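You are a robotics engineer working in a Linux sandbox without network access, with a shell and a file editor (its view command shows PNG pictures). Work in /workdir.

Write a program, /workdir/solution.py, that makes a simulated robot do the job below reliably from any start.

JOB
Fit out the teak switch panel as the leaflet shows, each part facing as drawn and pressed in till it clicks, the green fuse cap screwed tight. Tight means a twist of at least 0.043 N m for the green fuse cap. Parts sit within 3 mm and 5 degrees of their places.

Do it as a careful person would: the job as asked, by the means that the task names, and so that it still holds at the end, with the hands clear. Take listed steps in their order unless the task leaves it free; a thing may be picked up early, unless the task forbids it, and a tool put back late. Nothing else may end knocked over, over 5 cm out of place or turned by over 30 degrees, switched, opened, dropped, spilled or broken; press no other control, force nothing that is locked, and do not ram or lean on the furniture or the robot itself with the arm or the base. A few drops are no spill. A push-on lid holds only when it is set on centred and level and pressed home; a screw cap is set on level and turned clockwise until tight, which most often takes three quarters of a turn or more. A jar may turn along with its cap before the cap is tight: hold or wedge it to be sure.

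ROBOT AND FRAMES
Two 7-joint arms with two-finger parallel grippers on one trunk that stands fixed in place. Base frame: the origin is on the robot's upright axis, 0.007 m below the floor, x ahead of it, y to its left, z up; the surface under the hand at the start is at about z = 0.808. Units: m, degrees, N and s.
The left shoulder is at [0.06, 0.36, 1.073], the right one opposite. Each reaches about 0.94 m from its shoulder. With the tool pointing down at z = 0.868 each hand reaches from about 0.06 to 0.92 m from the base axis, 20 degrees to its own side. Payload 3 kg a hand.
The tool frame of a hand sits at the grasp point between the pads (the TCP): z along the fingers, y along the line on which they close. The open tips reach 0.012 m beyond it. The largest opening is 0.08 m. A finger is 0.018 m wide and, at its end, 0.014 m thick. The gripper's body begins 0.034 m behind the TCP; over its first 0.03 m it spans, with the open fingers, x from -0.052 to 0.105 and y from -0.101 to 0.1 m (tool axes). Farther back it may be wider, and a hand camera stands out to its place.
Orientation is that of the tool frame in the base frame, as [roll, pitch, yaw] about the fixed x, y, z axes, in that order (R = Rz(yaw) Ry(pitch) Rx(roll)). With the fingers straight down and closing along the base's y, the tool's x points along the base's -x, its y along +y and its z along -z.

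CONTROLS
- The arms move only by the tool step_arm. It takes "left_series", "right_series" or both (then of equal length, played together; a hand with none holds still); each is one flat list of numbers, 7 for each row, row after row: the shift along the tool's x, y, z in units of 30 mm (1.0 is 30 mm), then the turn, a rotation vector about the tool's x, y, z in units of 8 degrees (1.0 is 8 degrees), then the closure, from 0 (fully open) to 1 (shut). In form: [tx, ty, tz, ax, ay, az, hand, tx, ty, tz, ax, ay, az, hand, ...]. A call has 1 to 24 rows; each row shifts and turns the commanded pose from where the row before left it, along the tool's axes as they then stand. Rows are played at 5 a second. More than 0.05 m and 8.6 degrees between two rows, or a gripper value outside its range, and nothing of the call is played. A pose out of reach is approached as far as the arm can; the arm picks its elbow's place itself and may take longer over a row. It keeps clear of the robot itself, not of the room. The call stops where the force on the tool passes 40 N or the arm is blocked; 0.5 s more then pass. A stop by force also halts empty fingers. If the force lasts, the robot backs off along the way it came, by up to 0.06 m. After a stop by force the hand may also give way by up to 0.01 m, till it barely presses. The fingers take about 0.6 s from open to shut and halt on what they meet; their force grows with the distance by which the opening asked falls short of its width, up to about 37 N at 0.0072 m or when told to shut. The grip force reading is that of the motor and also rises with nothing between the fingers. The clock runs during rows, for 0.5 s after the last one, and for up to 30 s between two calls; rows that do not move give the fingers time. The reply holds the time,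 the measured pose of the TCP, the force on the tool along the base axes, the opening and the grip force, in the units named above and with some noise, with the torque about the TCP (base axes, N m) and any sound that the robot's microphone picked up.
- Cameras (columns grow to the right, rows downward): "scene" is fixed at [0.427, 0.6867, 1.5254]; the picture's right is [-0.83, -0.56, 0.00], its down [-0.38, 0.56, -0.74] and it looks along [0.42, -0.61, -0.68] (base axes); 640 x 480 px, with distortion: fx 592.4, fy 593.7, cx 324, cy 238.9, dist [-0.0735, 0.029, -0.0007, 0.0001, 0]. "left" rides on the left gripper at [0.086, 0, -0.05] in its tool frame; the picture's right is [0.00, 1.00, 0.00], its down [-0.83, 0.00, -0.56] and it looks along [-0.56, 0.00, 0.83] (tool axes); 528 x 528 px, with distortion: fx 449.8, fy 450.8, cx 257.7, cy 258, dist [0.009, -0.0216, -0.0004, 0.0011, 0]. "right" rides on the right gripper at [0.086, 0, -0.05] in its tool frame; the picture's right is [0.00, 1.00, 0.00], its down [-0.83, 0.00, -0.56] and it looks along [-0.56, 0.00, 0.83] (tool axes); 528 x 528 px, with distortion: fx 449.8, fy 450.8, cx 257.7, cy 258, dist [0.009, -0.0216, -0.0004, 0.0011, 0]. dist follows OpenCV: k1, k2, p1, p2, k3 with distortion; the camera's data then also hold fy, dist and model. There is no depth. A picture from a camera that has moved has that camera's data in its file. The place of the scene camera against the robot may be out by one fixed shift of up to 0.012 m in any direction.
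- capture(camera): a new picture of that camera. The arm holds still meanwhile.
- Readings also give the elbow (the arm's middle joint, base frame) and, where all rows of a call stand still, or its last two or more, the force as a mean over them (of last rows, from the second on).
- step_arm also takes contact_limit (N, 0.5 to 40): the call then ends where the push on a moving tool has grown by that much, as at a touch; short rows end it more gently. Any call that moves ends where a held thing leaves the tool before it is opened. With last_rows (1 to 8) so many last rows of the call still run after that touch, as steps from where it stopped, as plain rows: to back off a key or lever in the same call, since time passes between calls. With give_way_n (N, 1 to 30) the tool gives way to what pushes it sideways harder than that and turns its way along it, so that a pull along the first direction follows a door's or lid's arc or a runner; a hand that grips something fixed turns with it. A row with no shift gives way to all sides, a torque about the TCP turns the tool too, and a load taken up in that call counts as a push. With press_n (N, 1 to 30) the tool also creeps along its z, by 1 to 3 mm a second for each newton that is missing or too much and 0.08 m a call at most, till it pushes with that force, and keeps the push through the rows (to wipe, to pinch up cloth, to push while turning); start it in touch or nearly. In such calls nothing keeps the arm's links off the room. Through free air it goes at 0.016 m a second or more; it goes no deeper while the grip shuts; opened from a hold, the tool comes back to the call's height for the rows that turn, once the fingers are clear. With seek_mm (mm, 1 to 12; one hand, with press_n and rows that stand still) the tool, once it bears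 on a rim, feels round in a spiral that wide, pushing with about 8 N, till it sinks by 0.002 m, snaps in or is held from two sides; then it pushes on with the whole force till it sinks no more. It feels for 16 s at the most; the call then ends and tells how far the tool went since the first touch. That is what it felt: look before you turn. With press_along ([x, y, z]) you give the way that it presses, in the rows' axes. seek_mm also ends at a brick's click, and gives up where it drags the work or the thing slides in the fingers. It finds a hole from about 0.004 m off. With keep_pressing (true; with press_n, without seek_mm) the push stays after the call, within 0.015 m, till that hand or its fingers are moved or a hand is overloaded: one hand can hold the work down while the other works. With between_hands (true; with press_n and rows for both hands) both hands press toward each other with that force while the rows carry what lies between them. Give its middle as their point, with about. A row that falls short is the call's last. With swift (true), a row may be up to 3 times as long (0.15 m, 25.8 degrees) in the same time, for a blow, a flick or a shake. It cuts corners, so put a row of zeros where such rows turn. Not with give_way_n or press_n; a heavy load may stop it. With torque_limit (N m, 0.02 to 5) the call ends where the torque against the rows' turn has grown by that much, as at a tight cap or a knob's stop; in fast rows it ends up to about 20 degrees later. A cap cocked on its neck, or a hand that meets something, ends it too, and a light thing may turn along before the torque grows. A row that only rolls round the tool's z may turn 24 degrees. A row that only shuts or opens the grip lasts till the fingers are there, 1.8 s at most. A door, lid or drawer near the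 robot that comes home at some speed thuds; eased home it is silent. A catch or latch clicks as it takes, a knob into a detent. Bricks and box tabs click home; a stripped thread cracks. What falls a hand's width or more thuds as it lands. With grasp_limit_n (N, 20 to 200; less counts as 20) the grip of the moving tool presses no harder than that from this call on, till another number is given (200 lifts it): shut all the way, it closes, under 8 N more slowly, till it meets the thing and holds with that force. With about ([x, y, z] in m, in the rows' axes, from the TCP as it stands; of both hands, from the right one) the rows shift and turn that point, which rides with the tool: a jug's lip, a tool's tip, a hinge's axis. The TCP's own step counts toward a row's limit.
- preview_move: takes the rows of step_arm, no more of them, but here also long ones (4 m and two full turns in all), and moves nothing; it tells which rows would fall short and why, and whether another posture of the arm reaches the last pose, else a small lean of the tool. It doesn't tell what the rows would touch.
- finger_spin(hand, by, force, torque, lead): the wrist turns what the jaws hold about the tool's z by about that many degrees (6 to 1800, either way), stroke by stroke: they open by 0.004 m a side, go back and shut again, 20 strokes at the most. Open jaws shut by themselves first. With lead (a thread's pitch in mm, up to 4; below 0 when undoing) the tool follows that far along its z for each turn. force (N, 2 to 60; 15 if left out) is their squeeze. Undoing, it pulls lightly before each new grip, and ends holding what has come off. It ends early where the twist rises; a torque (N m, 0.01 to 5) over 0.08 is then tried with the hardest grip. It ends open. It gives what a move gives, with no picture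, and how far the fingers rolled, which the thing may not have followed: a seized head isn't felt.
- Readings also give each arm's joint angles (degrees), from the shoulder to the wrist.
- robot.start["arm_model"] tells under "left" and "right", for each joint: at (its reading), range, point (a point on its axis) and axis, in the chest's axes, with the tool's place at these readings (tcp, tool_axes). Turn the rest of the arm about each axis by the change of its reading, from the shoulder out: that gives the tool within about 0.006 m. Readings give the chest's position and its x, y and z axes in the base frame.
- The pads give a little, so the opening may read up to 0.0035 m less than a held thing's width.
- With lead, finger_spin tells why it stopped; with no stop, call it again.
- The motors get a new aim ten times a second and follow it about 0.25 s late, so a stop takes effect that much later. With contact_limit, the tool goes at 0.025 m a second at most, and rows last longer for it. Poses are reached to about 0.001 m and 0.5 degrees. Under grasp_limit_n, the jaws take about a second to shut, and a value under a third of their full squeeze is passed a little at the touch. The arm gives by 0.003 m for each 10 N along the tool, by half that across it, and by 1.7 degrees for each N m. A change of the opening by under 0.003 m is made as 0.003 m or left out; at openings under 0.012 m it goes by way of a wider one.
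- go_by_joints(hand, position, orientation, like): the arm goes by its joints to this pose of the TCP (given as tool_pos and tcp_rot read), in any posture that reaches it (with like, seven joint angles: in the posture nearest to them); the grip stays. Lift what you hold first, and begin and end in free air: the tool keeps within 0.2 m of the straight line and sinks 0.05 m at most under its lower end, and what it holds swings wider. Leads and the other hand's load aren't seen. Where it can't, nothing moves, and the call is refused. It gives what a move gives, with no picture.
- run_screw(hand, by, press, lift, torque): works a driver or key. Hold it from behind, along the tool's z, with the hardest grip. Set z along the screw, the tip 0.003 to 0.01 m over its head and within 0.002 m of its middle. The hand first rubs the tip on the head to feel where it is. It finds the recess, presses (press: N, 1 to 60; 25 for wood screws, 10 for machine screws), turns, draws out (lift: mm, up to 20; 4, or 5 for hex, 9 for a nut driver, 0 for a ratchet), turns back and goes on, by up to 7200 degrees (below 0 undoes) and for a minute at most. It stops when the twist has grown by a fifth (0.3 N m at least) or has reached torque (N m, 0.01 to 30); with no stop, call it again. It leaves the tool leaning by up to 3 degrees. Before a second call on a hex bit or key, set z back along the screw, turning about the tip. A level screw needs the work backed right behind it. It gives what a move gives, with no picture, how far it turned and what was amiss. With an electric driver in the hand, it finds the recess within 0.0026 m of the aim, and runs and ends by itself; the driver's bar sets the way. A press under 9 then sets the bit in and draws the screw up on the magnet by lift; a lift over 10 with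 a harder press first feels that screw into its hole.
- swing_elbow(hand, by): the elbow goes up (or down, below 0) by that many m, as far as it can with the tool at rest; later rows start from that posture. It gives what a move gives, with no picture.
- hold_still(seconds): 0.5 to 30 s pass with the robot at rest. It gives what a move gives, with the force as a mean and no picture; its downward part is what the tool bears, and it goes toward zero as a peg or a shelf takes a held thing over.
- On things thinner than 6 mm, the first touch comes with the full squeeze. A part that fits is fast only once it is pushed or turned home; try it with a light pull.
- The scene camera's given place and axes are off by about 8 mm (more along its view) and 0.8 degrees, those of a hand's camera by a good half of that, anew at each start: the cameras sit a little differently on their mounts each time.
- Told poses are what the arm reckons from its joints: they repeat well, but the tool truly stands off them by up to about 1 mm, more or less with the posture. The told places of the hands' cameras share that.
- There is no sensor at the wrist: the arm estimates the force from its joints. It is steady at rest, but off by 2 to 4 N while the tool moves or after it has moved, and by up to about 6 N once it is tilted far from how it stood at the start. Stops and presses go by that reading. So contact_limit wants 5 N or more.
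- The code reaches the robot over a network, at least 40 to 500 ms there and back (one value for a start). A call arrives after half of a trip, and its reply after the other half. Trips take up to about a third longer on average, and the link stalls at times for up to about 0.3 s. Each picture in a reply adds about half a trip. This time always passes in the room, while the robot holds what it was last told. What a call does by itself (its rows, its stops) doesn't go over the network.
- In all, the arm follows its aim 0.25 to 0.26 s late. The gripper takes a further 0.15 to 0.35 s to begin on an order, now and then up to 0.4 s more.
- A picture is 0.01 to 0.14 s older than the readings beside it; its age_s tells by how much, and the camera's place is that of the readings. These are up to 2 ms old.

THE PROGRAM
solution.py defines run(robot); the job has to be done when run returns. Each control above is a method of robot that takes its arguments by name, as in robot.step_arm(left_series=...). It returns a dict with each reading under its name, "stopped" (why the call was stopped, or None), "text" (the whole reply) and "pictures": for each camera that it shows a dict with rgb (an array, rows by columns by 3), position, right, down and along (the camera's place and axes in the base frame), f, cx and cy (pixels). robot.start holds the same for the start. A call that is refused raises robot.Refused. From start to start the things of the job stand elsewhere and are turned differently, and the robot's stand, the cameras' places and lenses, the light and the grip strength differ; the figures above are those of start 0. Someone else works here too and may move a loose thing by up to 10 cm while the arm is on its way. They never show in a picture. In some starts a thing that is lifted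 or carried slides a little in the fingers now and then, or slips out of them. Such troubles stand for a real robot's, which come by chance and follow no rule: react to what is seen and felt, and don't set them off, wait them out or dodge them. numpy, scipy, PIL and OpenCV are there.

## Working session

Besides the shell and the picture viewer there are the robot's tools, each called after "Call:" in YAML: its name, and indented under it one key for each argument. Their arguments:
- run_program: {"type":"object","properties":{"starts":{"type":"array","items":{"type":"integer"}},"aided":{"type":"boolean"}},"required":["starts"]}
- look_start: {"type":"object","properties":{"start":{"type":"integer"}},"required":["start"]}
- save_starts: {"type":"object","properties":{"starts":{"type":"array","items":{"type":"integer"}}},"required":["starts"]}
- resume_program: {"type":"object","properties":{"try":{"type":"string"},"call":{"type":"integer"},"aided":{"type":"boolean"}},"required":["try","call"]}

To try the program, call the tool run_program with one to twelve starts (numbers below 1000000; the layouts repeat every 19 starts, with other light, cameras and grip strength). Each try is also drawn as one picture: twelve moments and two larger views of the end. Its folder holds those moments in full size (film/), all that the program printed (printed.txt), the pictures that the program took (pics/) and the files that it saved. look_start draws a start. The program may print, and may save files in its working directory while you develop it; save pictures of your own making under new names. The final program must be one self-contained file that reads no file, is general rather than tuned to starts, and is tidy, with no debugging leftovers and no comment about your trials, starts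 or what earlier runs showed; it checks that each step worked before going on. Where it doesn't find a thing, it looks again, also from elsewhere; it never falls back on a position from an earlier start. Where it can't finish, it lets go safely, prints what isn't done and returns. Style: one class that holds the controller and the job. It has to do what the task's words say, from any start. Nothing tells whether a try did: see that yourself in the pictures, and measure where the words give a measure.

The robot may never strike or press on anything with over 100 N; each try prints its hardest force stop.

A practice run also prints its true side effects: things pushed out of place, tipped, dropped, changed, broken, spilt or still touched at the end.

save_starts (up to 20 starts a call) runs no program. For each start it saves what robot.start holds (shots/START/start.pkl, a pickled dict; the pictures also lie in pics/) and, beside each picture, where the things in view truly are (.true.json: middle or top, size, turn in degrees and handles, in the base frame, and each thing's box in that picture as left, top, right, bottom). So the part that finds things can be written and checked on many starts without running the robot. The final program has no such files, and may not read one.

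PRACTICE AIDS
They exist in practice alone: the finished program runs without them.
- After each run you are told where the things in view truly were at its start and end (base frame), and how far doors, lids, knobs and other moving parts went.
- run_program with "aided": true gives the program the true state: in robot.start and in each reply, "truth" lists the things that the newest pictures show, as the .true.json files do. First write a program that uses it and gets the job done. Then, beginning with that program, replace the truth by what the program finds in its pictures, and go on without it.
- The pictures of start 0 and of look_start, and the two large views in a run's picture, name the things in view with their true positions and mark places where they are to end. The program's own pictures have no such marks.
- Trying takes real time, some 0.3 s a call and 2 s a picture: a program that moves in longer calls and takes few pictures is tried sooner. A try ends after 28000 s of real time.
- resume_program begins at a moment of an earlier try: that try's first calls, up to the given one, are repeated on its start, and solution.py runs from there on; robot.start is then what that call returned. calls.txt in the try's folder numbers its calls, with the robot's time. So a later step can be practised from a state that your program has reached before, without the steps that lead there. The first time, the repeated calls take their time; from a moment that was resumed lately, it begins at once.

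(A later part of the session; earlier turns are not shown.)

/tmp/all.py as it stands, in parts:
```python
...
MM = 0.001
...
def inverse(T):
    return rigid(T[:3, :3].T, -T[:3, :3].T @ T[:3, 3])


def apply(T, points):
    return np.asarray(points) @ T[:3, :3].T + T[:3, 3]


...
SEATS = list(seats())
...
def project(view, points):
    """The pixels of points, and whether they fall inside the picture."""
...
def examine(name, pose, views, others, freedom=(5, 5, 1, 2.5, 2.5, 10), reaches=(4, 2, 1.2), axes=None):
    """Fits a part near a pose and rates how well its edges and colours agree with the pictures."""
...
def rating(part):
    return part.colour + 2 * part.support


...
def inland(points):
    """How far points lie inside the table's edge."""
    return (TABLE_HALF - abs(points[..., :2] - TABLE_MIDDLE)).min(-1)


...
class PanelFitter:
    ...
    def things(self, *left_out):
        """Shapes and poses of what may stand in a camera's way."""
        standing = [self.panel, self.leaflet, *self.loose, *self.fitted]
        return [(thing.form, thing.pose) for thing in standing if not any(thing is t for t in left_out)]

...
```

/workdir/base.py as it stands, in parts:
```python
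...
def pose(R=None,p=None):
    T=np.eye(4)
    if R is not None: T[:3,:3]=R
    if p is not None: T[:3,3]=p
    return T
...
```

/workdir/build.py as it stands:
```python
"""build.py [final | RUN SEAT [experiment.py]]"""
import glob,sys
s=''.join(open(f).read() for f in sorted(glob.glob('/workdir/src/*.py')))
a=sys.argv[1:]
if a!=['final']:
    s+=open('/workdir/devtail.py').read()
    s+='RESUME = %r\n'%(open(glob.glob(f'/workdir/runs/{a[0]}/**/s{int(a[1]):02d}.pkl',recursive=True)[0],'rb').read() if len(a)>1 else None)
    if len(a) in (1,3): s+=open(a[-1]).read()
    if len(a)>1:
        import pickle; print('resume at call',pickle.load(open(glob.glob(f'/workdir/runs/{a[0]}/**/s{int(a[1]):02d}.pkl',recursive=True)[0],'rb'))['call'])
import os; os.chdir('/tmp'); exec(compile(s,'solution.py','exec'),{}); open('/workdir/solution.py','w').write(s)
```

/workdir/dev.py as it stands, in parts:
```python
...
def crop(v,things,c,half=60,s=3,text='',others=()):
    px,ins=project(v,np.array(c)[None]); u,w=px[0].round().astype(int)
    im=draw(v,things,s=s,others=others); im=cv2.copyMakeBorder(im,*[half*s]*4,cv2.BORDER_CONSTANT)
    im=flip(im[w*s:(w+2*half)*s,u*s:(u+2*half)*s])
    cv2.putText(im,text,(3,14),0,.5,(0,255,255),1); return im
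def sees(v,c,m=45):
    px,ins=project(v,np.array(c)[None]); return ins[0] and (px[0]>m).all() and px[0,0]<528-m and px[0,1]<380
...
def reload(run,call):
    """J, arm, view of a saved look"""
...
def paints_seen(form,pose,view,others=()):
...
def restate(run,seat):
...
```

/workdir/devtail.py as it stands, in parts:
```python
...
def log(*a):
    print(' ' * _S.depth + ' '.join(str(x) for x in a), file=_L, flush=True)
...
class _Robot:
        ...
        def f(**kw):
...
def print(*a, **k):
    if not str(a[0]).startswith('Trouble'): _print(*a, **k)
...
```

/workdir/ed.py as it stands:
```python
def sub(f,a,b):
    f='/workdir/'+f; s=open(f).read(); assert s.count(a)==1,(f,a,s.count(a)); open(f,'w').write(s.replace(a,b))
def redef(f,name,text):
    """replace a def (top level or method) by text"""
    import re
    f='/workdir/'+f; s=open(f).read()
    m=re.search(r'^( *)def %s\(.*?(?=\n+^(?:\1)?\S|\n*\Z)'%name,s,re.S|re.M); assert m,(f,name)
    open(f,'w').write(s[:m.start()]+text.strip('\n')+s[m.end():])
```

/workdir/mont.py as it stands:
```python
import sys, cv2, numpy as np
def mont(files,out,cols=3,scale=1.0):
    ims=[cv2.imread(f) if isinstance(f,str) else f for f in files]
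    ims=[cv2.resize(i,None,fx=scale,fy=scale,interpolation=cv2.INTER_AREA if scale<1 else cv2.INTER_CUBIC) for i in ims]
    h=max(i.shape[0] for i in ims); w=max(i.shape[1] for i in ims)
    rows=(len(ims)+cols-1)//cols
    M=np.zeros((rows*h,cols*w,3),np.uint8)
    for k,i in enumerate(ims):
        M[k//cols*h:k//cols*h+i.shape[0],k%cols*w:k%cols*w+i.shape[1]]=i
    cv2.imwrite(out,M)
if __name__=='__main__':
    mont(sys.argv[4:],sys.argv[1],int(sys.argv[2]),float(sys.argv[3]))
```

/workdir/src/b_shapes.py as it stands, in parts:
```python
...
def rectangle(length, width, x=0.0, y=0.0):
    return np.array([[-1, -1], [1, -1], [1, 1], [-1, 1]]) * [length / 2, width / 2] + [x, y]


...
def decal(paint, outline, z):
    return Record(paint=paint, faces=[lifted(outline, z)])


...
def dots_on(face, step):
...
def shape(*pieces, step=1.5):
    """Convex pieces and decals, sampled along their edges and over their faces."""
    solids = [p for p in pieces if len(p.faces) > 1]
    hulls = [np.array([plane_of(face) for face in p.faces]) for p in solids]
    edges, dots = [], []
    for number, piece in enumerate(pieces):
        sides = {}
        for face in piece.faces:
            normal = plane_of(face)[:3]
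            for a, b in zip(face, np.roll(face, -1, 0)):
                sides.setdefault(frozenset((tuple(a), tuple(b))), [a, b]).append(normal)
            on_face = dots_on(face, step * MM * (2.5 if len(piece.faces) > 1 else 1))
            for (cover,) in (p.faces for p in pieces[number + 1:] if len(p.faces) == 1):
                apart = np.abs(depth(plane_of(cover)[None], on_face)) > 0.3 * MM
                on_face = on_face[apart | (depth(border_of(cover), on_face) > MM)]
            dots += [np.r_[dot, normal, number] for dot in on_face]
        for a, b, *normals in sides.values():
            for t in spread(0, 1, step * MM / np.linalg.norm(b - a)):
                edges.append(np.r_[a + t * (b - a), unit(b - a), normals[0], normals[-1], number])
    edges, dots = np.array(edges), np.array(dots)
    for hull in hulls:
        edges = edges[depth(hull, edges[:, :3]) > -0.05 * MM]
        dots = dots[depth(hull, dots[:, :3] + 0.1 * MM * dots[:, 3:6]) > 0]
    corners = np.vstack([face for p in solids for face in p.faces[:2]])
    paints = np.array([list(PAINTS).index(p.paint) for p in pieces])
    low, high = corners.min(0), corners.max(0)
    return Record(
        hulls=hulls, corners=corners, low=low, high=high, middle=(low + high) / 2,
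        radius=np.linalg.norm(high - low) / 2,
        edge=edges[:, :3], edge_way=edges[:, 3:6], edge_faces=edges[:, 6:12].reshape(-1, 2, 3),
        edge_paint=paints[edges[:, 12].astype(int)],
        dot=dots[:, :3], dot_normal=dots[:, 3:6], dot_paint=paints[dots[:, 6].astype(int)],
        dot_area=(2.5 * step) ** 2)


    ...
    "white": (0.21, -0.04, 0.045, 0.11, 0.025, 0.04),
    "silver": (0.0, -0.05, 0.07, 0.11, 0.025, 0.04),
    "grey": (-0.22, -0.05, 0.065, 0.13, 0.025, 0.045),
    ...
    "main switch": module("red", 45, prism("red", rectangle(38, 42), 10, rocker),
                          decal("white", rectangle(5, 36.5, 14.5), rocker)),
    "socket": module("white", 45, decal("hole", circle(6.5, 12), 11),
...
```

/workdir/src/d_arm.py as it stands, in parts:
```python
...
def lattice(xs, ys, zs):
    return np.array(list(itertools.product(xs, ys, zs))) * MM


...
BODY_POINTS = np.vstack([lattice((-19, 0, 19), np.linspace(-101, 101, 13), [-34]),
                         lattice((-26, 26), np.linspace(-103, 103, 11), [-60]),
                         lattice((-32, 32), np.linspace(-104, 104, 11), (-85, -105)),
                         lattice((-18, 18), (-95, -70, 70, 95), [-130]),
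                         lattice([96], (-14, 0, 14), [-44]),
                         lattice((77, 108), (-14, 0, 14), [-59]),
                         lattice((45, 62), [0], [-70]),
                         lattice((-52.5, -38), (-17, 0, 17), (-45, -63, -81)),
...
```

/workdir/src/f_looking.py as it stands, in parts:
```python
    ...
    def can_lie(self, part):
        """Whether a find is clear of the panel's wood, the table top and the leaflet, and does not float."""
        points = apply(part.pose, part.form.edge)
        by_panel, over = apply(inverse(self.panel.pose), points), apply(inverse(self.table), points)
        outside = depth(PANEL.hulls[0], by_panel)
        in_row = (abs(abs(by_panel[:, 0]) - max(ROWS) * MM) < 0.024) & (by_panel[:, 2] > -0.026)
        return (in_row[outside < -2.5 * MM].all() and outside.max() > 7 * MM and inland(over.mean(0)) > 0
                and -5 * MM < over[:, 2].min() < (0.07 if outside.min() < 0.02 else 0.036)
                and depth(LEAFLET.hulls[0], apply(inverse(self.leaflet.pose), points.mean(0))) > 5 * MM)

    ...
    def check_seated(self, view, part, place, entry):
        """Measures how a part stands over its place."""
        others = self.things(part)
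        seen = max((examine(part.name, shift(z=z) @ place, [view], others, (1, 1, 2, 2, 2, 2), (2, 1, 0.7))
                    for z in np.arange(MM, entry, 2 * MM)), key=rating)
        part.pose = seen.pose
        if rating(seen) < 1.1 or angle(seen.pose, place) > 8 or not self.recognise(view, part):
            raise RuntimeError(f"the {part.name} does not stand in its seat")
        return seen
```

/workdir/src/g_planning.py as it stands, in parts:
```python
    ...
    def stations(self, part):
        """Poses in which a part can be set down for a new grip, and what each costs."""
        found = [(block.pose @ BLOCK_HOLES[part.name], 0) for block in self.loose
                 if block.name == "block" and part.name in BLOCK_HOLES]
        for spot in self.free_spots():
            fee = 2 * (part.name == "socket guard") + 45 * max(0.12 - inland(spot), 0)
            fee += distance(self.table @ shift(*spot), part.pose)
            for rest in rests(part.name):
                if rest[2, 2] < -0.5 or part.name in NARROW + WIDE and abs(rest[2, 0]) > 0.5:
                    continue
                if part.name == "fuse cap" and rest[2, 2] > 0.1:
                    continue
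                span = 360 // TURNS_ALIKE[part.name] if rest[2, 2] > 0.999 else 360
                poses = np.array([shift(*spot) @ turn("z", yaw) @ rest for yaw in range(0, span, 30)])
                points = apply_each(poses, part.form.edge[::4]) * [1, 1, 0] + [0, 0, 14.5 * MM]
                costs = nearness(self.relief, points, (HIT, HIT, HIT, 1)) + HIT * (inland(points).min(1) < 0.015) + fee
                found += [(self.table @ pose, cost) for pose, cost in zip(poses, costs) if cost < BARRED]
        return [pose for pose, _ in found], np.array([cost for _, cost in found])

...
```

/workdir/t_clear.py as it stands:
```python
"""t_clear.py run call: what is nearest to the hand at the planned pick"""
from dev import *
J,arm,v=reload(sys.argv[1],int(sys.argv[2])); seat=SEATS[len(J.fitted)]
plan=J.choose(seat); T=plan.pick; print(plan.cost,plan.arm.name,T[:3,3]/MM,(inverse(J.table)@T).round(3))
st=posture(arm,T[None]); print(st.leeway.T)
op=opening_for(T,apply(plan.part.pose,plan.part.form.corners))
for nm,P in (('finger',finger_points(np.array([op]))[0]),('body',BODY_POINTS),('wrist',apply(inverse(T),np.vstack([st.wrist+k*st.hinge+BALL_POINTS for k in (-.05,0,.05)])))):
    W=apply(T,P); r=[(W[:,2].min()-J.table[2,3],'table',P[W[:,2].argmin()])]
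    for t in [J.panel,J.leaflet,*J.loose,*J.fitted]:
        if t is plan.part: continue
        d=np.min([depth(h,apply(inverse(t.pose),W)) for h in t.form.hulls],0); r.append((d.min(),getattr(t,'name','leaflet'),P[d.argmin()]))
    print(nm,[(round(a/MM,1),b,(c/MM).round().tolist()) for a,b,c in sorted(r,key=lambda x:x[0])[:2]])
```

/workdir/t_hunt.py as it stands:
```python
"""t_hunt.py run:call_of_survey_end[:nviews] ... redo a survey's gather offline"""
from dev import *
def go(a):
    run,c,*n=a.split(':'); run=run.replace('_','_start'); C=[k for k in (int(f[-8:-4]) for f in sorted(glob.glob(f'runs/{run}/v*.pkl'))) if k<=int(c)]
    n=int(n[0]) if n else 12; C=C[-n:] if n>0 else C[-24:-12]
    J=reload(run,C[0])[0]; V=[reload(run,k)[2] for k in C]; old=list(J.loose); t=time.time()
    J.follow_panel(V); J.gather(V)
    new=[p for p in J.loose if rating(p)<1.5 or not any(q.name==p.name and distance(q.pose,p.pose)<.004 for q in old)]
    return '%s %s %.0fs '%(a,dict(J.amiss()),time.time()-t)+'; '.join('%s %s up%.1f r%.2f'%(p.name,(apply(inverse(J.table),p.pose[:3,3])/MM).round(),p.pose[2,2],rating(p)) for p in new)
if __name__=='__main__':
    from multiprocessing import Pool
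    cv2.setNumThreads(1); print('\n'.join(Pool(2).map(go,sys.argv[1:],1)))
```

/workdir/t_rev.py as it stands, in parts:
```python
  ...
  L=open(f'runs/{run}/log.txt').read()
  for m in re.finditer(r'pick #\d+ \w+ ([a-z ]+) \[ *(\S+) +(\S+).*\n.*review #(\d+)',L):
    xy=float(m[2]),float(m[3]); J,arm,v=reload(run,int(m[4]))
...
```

```bash
cd /workdir && python - <<'E'
from ed import *
sub('src/d_arm.py','''                         lattice((-26, 26), np.linspace(-103, 103, 11), [-60]),
''','''                         lattice((-22, 22), np.linspace(-102, 102, 12), [-46]),
                         lattice((-26, 26), np.linspace(-103, 103, 11), [-60]),
''')
sub('src/d_arm.py','''                         lattice((77, 108), (-14, 0, 14), [-59]),
''','''                         lattice((86, 102), (-14, 0, 14), [-51]),
                         lattice((77, 108), (-14, 0, 14), [-59]),
''')
E
python t_clear.py 027_start14 202 | tail -2; cat > t_x.py <<'E'
from dev import *
J=restate('027_start8',15)
for p in J.loose: print(p.name,apply(inverse(J.table),p.pose[:3,3])/MM,p.pose[2,:3],rating(p))
g=[p for p in J.loose if 'guard' in p.name][0]; print(J.plan(g,SEATS[15]).cost)
J=reload('027_start8',931)[0]
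for p in J.loose: print(p.name,apply(inverse(J.table),p.pose[:3,3])/MM,p.pose[2,:3],rating(p))
E
python t_x.py; grep -B1 -A1 "pick.*knob" runs/027_start8/log.txt | cut -c1-150; python build.py 027_start0 13
```

```text
body [(np.float64(14.0), 'regulator', [19.0, -84.0, -34.0]), (np.float64(28.4), 'switch', [-19.0, -101.0, -34.0])]
wrist [(np.float64(123.0), 'pilot lamp', [97.0, -12.0, -152.0]), (np.float64(123.0), 'fuse holder', [97.0, -12.0, -152.0])]
block [   3.367 -334.784   13.861] [-0.003  0.006  1.   ] 1.6792813720304518
socket guard [-122.756 -215.931    9.984] [-0.032  0.003 -0.999] 1.7596413951133256
fuse cap [ -68.527 -306.118    8.898] [-0.695 -0.719 -0.003] 1.905269294101259
knob [ 21.393 321.196  13.501] [-0.002 -1.    -0.002] 2.081168671566879
inf
block [   3.299 -334.84    14.275] [-0.002 -0.013  1.   ] 1.8228089458223682
knob [ 22.734 319.308  11.732] [-0.999 -0.012  0.049] 2.2696535415533505
socket guard [-122.626 -215.897    8.304] [0.006 0.001 1.   ] 1.8727529499538926
fuse cap [ -68.519 -306.234    9.287] [-0.687 -0.727 -0.006] 1.8931252508374583
== seat 13 cover frame #747 cpu 223
  pick #747 left knob [234.1 383.2  -0.9] cost 15.5 w 26/47 54v > 35 [ 21.8 321.2  13. ] tcp [-0.  -3.9 15. ]
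   #752 swing_elbow l [-28.  75.  36.  55.  23.  18. -75.] [-24.  73.  28.  54.  38.  20. -82.] moved 0.8 
--
== seat 16 knob #974 cpu 291
  pick #974 left knob [ 22.7 319.3  11.7] cost 3.9 w 26/35 57v > 30 final tcp [ 0.   4.7 16.1]
   review #977 knob [ 0.3 -1.1  0.3  0.   0.   0.9] sup 0.65 col 0.83 
resume at call 830
```

Call:
resume_program:
  try: "027_start0"
  call: 830
  aided: true

```text
start 0: the program ran to its end; ended at 2284 s after 331 calls; force stops 0; side effects: none; picture: runs/028_start0/film.png
truly, at the start (base frame, m): pilot lamp module middle [0.673, -0.128, 0.824], turned -103.0 degrees; fuse holder module middle [0.652, -0.207, 0.818], turned 139.0 degrees; white switch module middle [0.654, 0.212, 0.825], turned -101.0 degrees; white switch module middle [0.653, 0.279, 0.818], turned 36.0 degrees; white switch module middle [0.741, 0.376, 0.818], turned 94.0 degrees; white switch module middle [0.724, 0.326, 0.818], turned 51.0 degrees; fan regulator module middle [0.773, 0.205, 0.828], turned -85.0 degrees; red main switch module middle [0.756, -0.182, 0.825], turned -104.0 degrees; grey blank module middle [0.78, 0.274, 0.818], turned 179.0 degrees; white switch module middle [0.885, -0.3, 0.818], turned 124.0 degrees; socket module middle [0.825, -0.154, 0.823], turned 85.0 degrees; white switch module middle [0.669, -0.288, 0.818], turned 55.0 degrees; blue bell push module middle [0.912, 0.377, 0.818], turned -152.0 degrees; blue cover frame middle [0.91, 0.297, 0.812], turned 0.0 degrees; blue cover frame middle [0.909, -0.223, 0.812], turned 0.0 degrees; green fuse cap middle [0.975, -0.286, 0.816], turned -110.0 degrees
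truly, at the end (base frame, m): pilot lamp module middle [0.79, 0.116, 0.849], turned -90.0 degrees; fuse holder module middle [0.79, 0.093, 0.848], turned -90.0 degrees; white switch module middle [0.79, 0.07, 0.849], turned -90.0 degrees; white switch module middle [0.79, 0.047, 0.849], turned -89.0 degrees; white switch module middle [0.79, 0.024, 0.85], turned -90.0 degrees; white switch module middle [0.79, 0.001, 0.849], turned -90.0 degrees; fan regulator module middle [0.79, -0.033, 0.852], turned -90.0 degrees; red main switch module middle [0.705, 0.104, 0.849], turned -90.0 degrees; grey blank module middle [0.705, 0.07, 0.848], turned -90.0 degrees; socket module middle [0.705, 0.012, 0.848], turned -90.0 degrees; white switch module middle [0.705, 0.047, 0.849], turned -90.0 degrees; blue cover frame middle [0.705, 0.035, 0.858], turned 90.0 degrees; blue cover frame middle [0.79, 0.036, 0.858], turned 90.0 degrees; green fuse cap middle [0.79, 0.093, 0.868], turned 155.0 degrees; black regulator knob middle [0.79, -0.033, 0.872], turned 104.0 degrees; scorched batten holder middle [0.559, -0.554, 0.923], turned 0.0 degrees
All parts have clicked home and the fuse cap is tight.
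fitted 18 calls 1161 cpu 107
```

```bash
cd /workdir; grep -v swing_el runs/028_start0/log.txt | sed -n '9,22p' | cut -c1-150; cat > t_x.py <<'E'
from dev import *
run='027_start8'; C=[k for k in (int(f[-8:-4]) for f in sorted(glob.glob(f'runs/{run}/v*.pkl'))) if k<=881][-12:]
J=reload(run,C[0])[0]; V=[reload(run,k)[2] for k in C]; ims=[]
g=[p for p in J.loose if 'guard' in p.name][0]; g2=[p for p in reload(run,931)[0].loose if 'guard' in p.name][0]
for p in g,g2:
    s=examine(p.name,p.pose,V,J.things(g)); print(s.merit,s.colour,s.support,s.sight,(inverse(J.table)@s.pose)[2])
    ims+=[crop(v,[(s.form,s.pose)],s.pose[:3,3],45,3) for v in V if project(v,s.pose[:3,3][None])[1][0]]
mont(ims,'/tmp/a.png',len(ims)//2,1)
E
python t_x.py
```

```text
   pick #847 right cover frame [ 163.6 -257.3   -0.5] cost 16.1 w 60/69 1 > 0 [ 156.5 -294.3    0. ] tcp [ 0. 90. 17.]
    review #850 cover frame [-1.7 -0.4  0.3 -0.6 -0.  -0.1] sup 0.67 col 0.78 
    #853  r CL [ 818.7 -222.6  824. ] F [ 0.  -0.7 -2.6] op 68.6 
    hold #856 [-0.   0.1 -0.  -0.1  0.1  0.2] sup 0.67 op 58.8 
   hold #859 [-0. -0.  0.  0.  0.  0.] sup 0.66 op 58.8 
   #860  r CL [ 818.4 -229.4  825.5] F [-0.8 -0.8 -0.7] op 58.8 
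   #861  r CL [ 753.6 -205.4  826.2] F [ 2.  -0.2 -3. ] op 58.8 
   #862  r CL [ 726.2 -195.1  825.8] F [ 1.5 -2.2 -2.9] op 58.8 
   put #862 [  62.5 -260.1   -0. ] up 1.0 0
    #863  r CL [ 726.1 -195.   824.2] F [ 0.5 -1.2 -1.5] op 58.8 
   survey: missing {} fuse cap 136,-285,9 up-0.0 r1.98 #906 cpu 42
  pick #906 right cover frame [  63.9 -260.6   -0.3] cost 3.9 w 60/69 20 > 20 final tcp [ 0.  30.1 15.4]
   review #911 cover frame [ 0.1  0.2  0.2  0.3 -0.1  0. ] sup 0.72 col 0.70 
   #914  r CL [ 780.7 -214.9  823.8] F [-1.  -2.5 -1. ] op 68.8 
1480.669982456823 0.6850756081533275 0.561483561948554 1697.0721436164517 [-0.035 -0.013 -0.999  0.01 ]
1367.0873982685061 0.7431078899716684 0.5955631125384887 1383.252862167551 [-0.004  0.016  1.     0.008]
```

View /tmp/a.png

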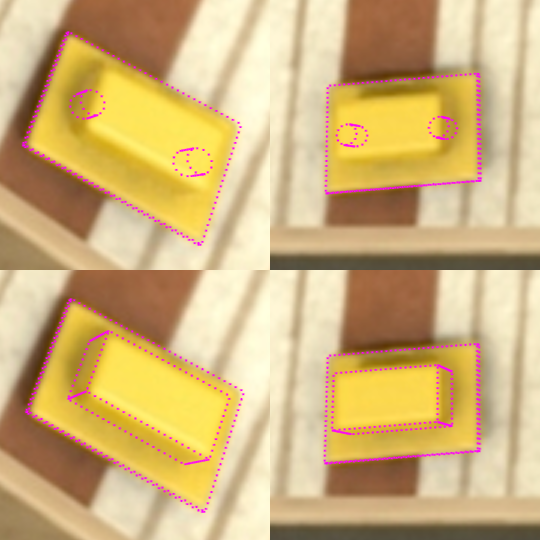

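```bash
cd /workdir && python - <<'E'
from ed import *
sub('src/b_shapes.py','''            on_face = dots_on(face, step * MM * (2.5 if len(piece.faces) > 1 else 1))
''','''            spacing = 2.5 if len(piece.faces) > 1 else 1
            on_face = dots_on(face, step * MM * spacing)
            area = np.cross(face, np.roll(face, -1, 0)).sum(0) @ normal / 2 / MM ** 2
            weight = (2.5 / spacing) ** 2 * area / len(on_face)
''')
sub('src/b_shapes.py','np.r_[dot, normal, number] for','np.r_[dot, normal, number, weight] for')
sub('src/b_shapes.py','dot_area=(2.5 * step) ** 2)','dot_area=dots[:, 7])')
sub('src/b_shapes.py','''sampled along their edges and over their faces."""''','''sampled along their edges and over their faces; decals weigh more."""''')
sub('src/f_looking.py','and -5 * MM < over','and -3.5 * MM < over')
sub('src/g_planning.py','''(inland(points).min(1) < 0.015) + fee
''','''(inland(points).min(1) < 0.015) + fee
                costs += 4 * (part.name == "knob" and rest[2, 2] < 0.1)
''')
E
python t_x.py; python t_hunt.py 027_8:881 027_0:81:12 027_11:81 027_14:81 027_9:81 027_10:81 | cut -c1-100; grep -c . runs/027_start11/log.txt;  grep -h "survey" runs/027_*/log.txt | cut -c1-150
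```

```text
1356.5341365230306 0.6899549943685253 0.561483561948554 1542.3083443352984 [-0.035 -0.013 -0.999  0.01 ]
1428.1093204197284 0.7496366648082048 0.5955631125384887 1436.6263468992388 [-0.004  0.016  1.     0.008]
027_8:881 {} 9s 
027_0:81:12 {'main switch': 1} 63s cover frame [163. 262.  -1.] up1.0 r2.16; cover frame [ 162. -258
027_11:81 {} 39s cover frame [162. 262.   0.] up1.0 r2.41; cover frame [ 162. -258.   -0.] up1.0 r2.
027_14:81 {} 39s cover frame [162. 260.   4.] up1.0 r2.36; cover frame [ 157. -260.    3.] up1.0 r2.
027_9:81 {'main switch': 1} 61s cover frame [161. 262.   0.] up1.0 r2.24; cover frame [ 163. -258.  
027_10:81 {} 32s cover frame [159. 278.  -0.] up1.0 r2.31; cover frame [ 158. -256.   -0.] up1.0 r2.
465
 survey: missing {} main swi 9,-217,22 up1.0 r1.53 #121 cpu 117
 survey: missing {} main swi 9,-210,22 up1.0 r1.57 #545 cpu 224
 survey: missing {}  #84 cpu 46
 survey: missing {}  #81 cpu 47
 survey: missing {}  #228 cpu 100
 survey: missing {}  #84 cpu 45
 survey: missing {}  #251 cpu 104
 survey: missing {}  #82 cpu 46
 survey: missing {} switch 162,277,18 up-0.0 r1.88 #686 cpu 205
 survey: missing {} switch 37,-218,11 up0.1 r1.96 #762 cpu 245
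 survey: missing {}  #81 cpu 43
 survey: missing {}  #881 cpu 271
 survey: missing {}  #926 cpu 283
 survey: missing {'main switch': 1} block 4,-335,14 up1.0 r1.54; main swi 1,-171,22 up1.0 r1.26 #121 cpu 155
```

```bash
cd /workdir && cat > t_stats.py <<'E'
"""t_stats.py RUN...: lowest ratings of review / seated and lowest hold supports"""
import re,glob,sys
R=[];H=[];S=[]
for a in sys.argv[1:]:
  for f in glob.glob(f'runs/{a}_*/log.txt'):
    n=f.split('/')[1].replace('start',''); name=''
    for l in open(f):
        if m:=re.search(r'pick #\d+ \w+ ([a-z ]+) \[',l): name=m[1]
        if m:=re.search(r'(review|seated) #(\d+) .*sup ([\d.]+) col ([-\d.]+)',l): (R if m[1]=='review' else S).append((round(2*float(m[3])+float(m[4]),2),f'{n}:{m[2]}',name,m[3]))
        if m:=re.search(r'(hold|SLID) #(\d+) .*sup ([\d.]+)',l): H.append((float(m[3]),f'{n}:{m[2]}',name,''))
for t,L in (('review',R),('seated',S),('hold',H)): print(t,len(L),'; '.join(' '.join(map(str,x)) for x in sorted(L)[:8]))
E
python t_stats.py 024 027; cat > t_x.py <<'E'
from dev import *
ims=[]
for run in ('027_start9','027_start0'):
    A=[int(f[-8:-4]) for f in sorted(glob.glob(f'runs/{run}/v*.pkl'))]; C=[k for k in A if k<=81][-12:]
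    J=reload(run,[k for k in A if k>121][0])[0]; V=[reload(run,k)[2] for k in C]
    g=[p for p in J.loose if 'main' in p.name][0]
    s=examine(g.name,g.pose,V,J.things(g)); print(s.merit,s.colour,s.support,s.sight)
    W=[v for v in V if sees(v,s.pose[:3,3])][:3]
    ims+=[crop(v,[(s.form,s.pose)],s.pose[:3,3],65,2) for v in W]
    paints_seen(s.form,s.pose,W[0],J.things(g))
mont(ims,'/tmp/a.png',6,1)
E
python t_x.py
```

```text
review 367 1.48 024_15:147 fuse holder 0.58; 1.57 027_10:608 socket 0.52; 1.6 024_15:201 fuse holder 0.43; 1.62 024_16:919 fuse cap 0.52; 1.73 024_11:763 bell push 0.58; 1.73 024_16:264 switch 0.44; 1.77 024_18:88 pilot lamp 0.66; 1.77 027_11:749 bell push 0.58
seated 237 1.19 024_14:1071 fuse cap 0.39; 1.65 027_15:345 switch 0.47; 1.67 024_16:763 bell push 0.60; 1.71 024_12:166 fuse holder 0.65; 1.75 024_18:846 socket guard 0.52; 1.76 024_16:869 socket guard 0.52; 1.79 024_13:919 socket guard 0.61; 1.79 027_11:435 switch 0.56
hold 716 0.28 024_16:599 switch ; 0.3 024_15:537 fuse holder ; 0.31 024_16:551 switch ; 0.34 024_16:583 switch ; 0.37 024_16:555 switch ; 0.38 024_16:568 switch ; 0.38 027_0:844 socket guard ; 0.39 027_0:841 socket guard 
4583.7648874284005 0.3551148082804989 0.4140222385716802 15162.00216514594
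    white [-0. -0.  2.] 72 [0.35 0.03 0.04] [ 0.21 -0.04  0.04] -0.24
    body [-1. -2. -0.] 60 [-1.21  0.01 -0.01] [-1.22  0.02 -0.03] 0.68
    red [-1. -2. -0.] 43 [-1.24  1.14 -0.19] [-1.3   1.02 -0.22] 0.95
    red [-0. -0.  2.] 112 [-0.8   1.16 -0.2 ] [-0.7   0.95 -0.12] 0.68
6646.174728596427 0.3236772465909327 0.5033741462271196 16421.49912807642
    white [-0.  0.  2.] 72 [ 0.38 -0.03  0.09] [ 0.21 -0.04  0.04] -0.02
    body [-0. -2.  0.] 30 [-0.93  0.17 -0.11] [-1.22  0.02 -0.03] 0.07
    body [ 2. -0.  0.] 33 [-1.38  0.27 -0.24] [-1.22  0.02 -0.03] -0.61
    red [-0. -2.  0.] 43 [-0.67  0.44 -0.04] [-1.3   1.02 -0.22] -0.38
    red [-0.  0.  2.] 112 [-0.27  0.6   0.1 ] [-0.7   0.95 -0.12] -0.41
    red [ 2. -0.  0.] 47 [-0.99  0.64 -0.12] [-1.3   1.02 -0.22] 0.28
```

View /tmp/a.png

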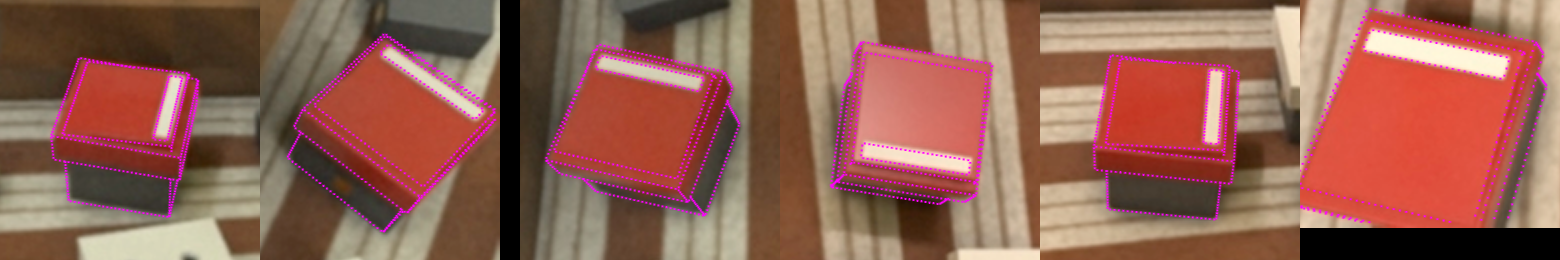

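```bash
cd /workdir && python - <<'E'
from ed import *
sub('src/b_shapes.py','''    "silver":''','''    "bar": (0.27, 0.03, 0.04, 0.15, 0.08, 0.05),
    "silver":''')
sub('src/b_shapes.py','decal("white", rectangle(5, 36.5','decal("bar", rectangle(5, 36.5')
sub('src/f_looking.py','if rating(seen) < 1.1 or angle','if rating(seen) < 1.25 or angle')
E
python t_x.py | grep -v "^ "; cat x_drop.py; grep -h -B3 "has left the fingers" runs/02[247]_*/log.txt | grep "left the tool" | cut -c1-110 | head -30
```

```text
10642.307847006707 0.7377519492732858 0.4244631512400389 15162.585814506323
11354.360212823396 0.5922518437392836 0.5149105906307577 16421.775620244553
# dev harness: opens the fingers now and then during a carry, to exercise the recovery
_rng = np.random.default_rng(); _follow = PanelFitter.follow
def _dropping(J, arm, poses):
    if arm.held and traceback.extract_stack()[-3].name == 'carry' and _rng.random() < 0.3:
        k = min(len(poses), 1 + int(_rng.random() * 1.4 * len(poses)))
        J.play(arm, poses[:k]); part = arm.held; arm.held = None
        J.set_grip(arm, part.width + .012); J.set_grip(arm, 0); arm.held = part
        log('DROPPED', part.name, _mm(J, arm.aim))
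        raise RuntimeError('test drop')
    return _follow(J, arm, poses)
PanelFitter.follow = _dropping
   #162  r  [ 694.3 -302.3  905.4] F [-0.8  0.1 -0.5] op 0.0 stopped in row 6 (right hand): the held thing lef
   #91  r  [ 653.5 -172.9  928.2] F [-2.3 -1.2  2.1] op 34.3 stopped in row 6 (right hand): the held thing lef
   #502  r  [ 756.2 -182.   868.6] F [ 0.4  1.2 -1.1] op 33.1 stopped in row 4 (right hand): the held thing le
   #640  l  [857.4 247.9 848.5] F [ 1.7  0.7 -3.4] op 25.6 stopped in row 8 (left hand): the held thing left t
   #718  r  [ 737.7 -239.   889.9] F [-0.3  0.7 -0.5] op 34.2 stopped in row 12 (right hand): the held thing l
```

```bash
cd /workdir && ls && wc -l src/*.py && cat build.py && cat x_drop.py
```

```text
ba.py
base.py
build.py
cal.pkl
cal3.pkl
cal3z.pkl
col.pkl
dev.py
devtail.py
ed.py
exp1.py
exp2.py
exp3.py
exp4.py
found.pkl
found2.pkl
holds.pkl
meas.py
mont.py
mount3.pkl
pics
refined.pkl
runs
shots
show.py
solution.py
src
start0
sur
t_cal.py
t_cap.py
t_clear.py
t_col.py
t_crop.py
t_det.py
t_far.py
t_fit.py
t_furn.py
t_hold.py
t_hold2.py
t_hunt.py
t_map.py
t_miss.py
t_ov.py
t_plan.py
t_rev.py
t_stats.py
t_stem.py
t_stem0.py
t_tone.py
t_view.py
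t_why.py
t_x.py
tones.npy
v
why.sh
x_again.py
x_drag.py
x_drop.py
x_screw.py
x_see.py
x_short.py
x_touch.py
    91 src/a_geometry.py
   245 src/b_shapes.py
   200 src/c_vision.py
   241 src/c_vision2.py
   244 src/d_arm.py
   214 src/e_control.py
   279 src/f_looking.py
   166 src/g_planning.py
   345 src/h_job.py
  2025 total
"""build.py [final | RUN SEAT [experiment.py]]"""
import glob,sys
s=''.join(open(f).read() for f in sorted(glob.glob('/workdir/src/*.py')))
a=sys.argv[1:]
if a!=['final']:
    s+=open('/workdir/devtail.py').read()
    s+='RESUME = %r\n'%(open(glob.glob(f'/workdir/runs/{a[0]}/**/s{int(a[1]):02d}.pkl',recursive=True)[0],'rb').read() if len(a)>1 else None)
    if len(a) in (1,3): s+=open(a[-1]).read()
    if len(a)>1:
        import pickle; print('resume at call',pickle.load(open(glob.glob(f'/workdir/runs/{a[0]}/**/s{int(a[1]):02d}.pkl',recursive=True)[0],'rb'))['call'])
import os; os.chdir('/tmp'); exec(compile(s,'solution.py','exec'),{}); open('/workdir/solution.py','w').write(s)
# dev harness: opens the fingers now and then during a carry, to exercise the recovery
_rng = np.random.default_rng(); _follow = PanelFitter.follow
def _dropping(J, arm, poses):
    if arm.held and traceback.extract_stack()[-3].name == 'carry' and _rng.random() < 0.3:
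        k = min(len(poses), 1 + int(_rng.random() * 1.4 * len(poses)))
        J.play(arm, poses[:k]); part = arm.held; arm.held = None
        J.set_grip(arm, part.width + .012); J.set_grip(arm, 0); arm.held = part
        log('DROPPED', part.name, _mm(J, arm.aim))
        raise RuntimeError('test drop')
    return _follow(J, arm, poses)
PanelFitter.follow = _dropping
```

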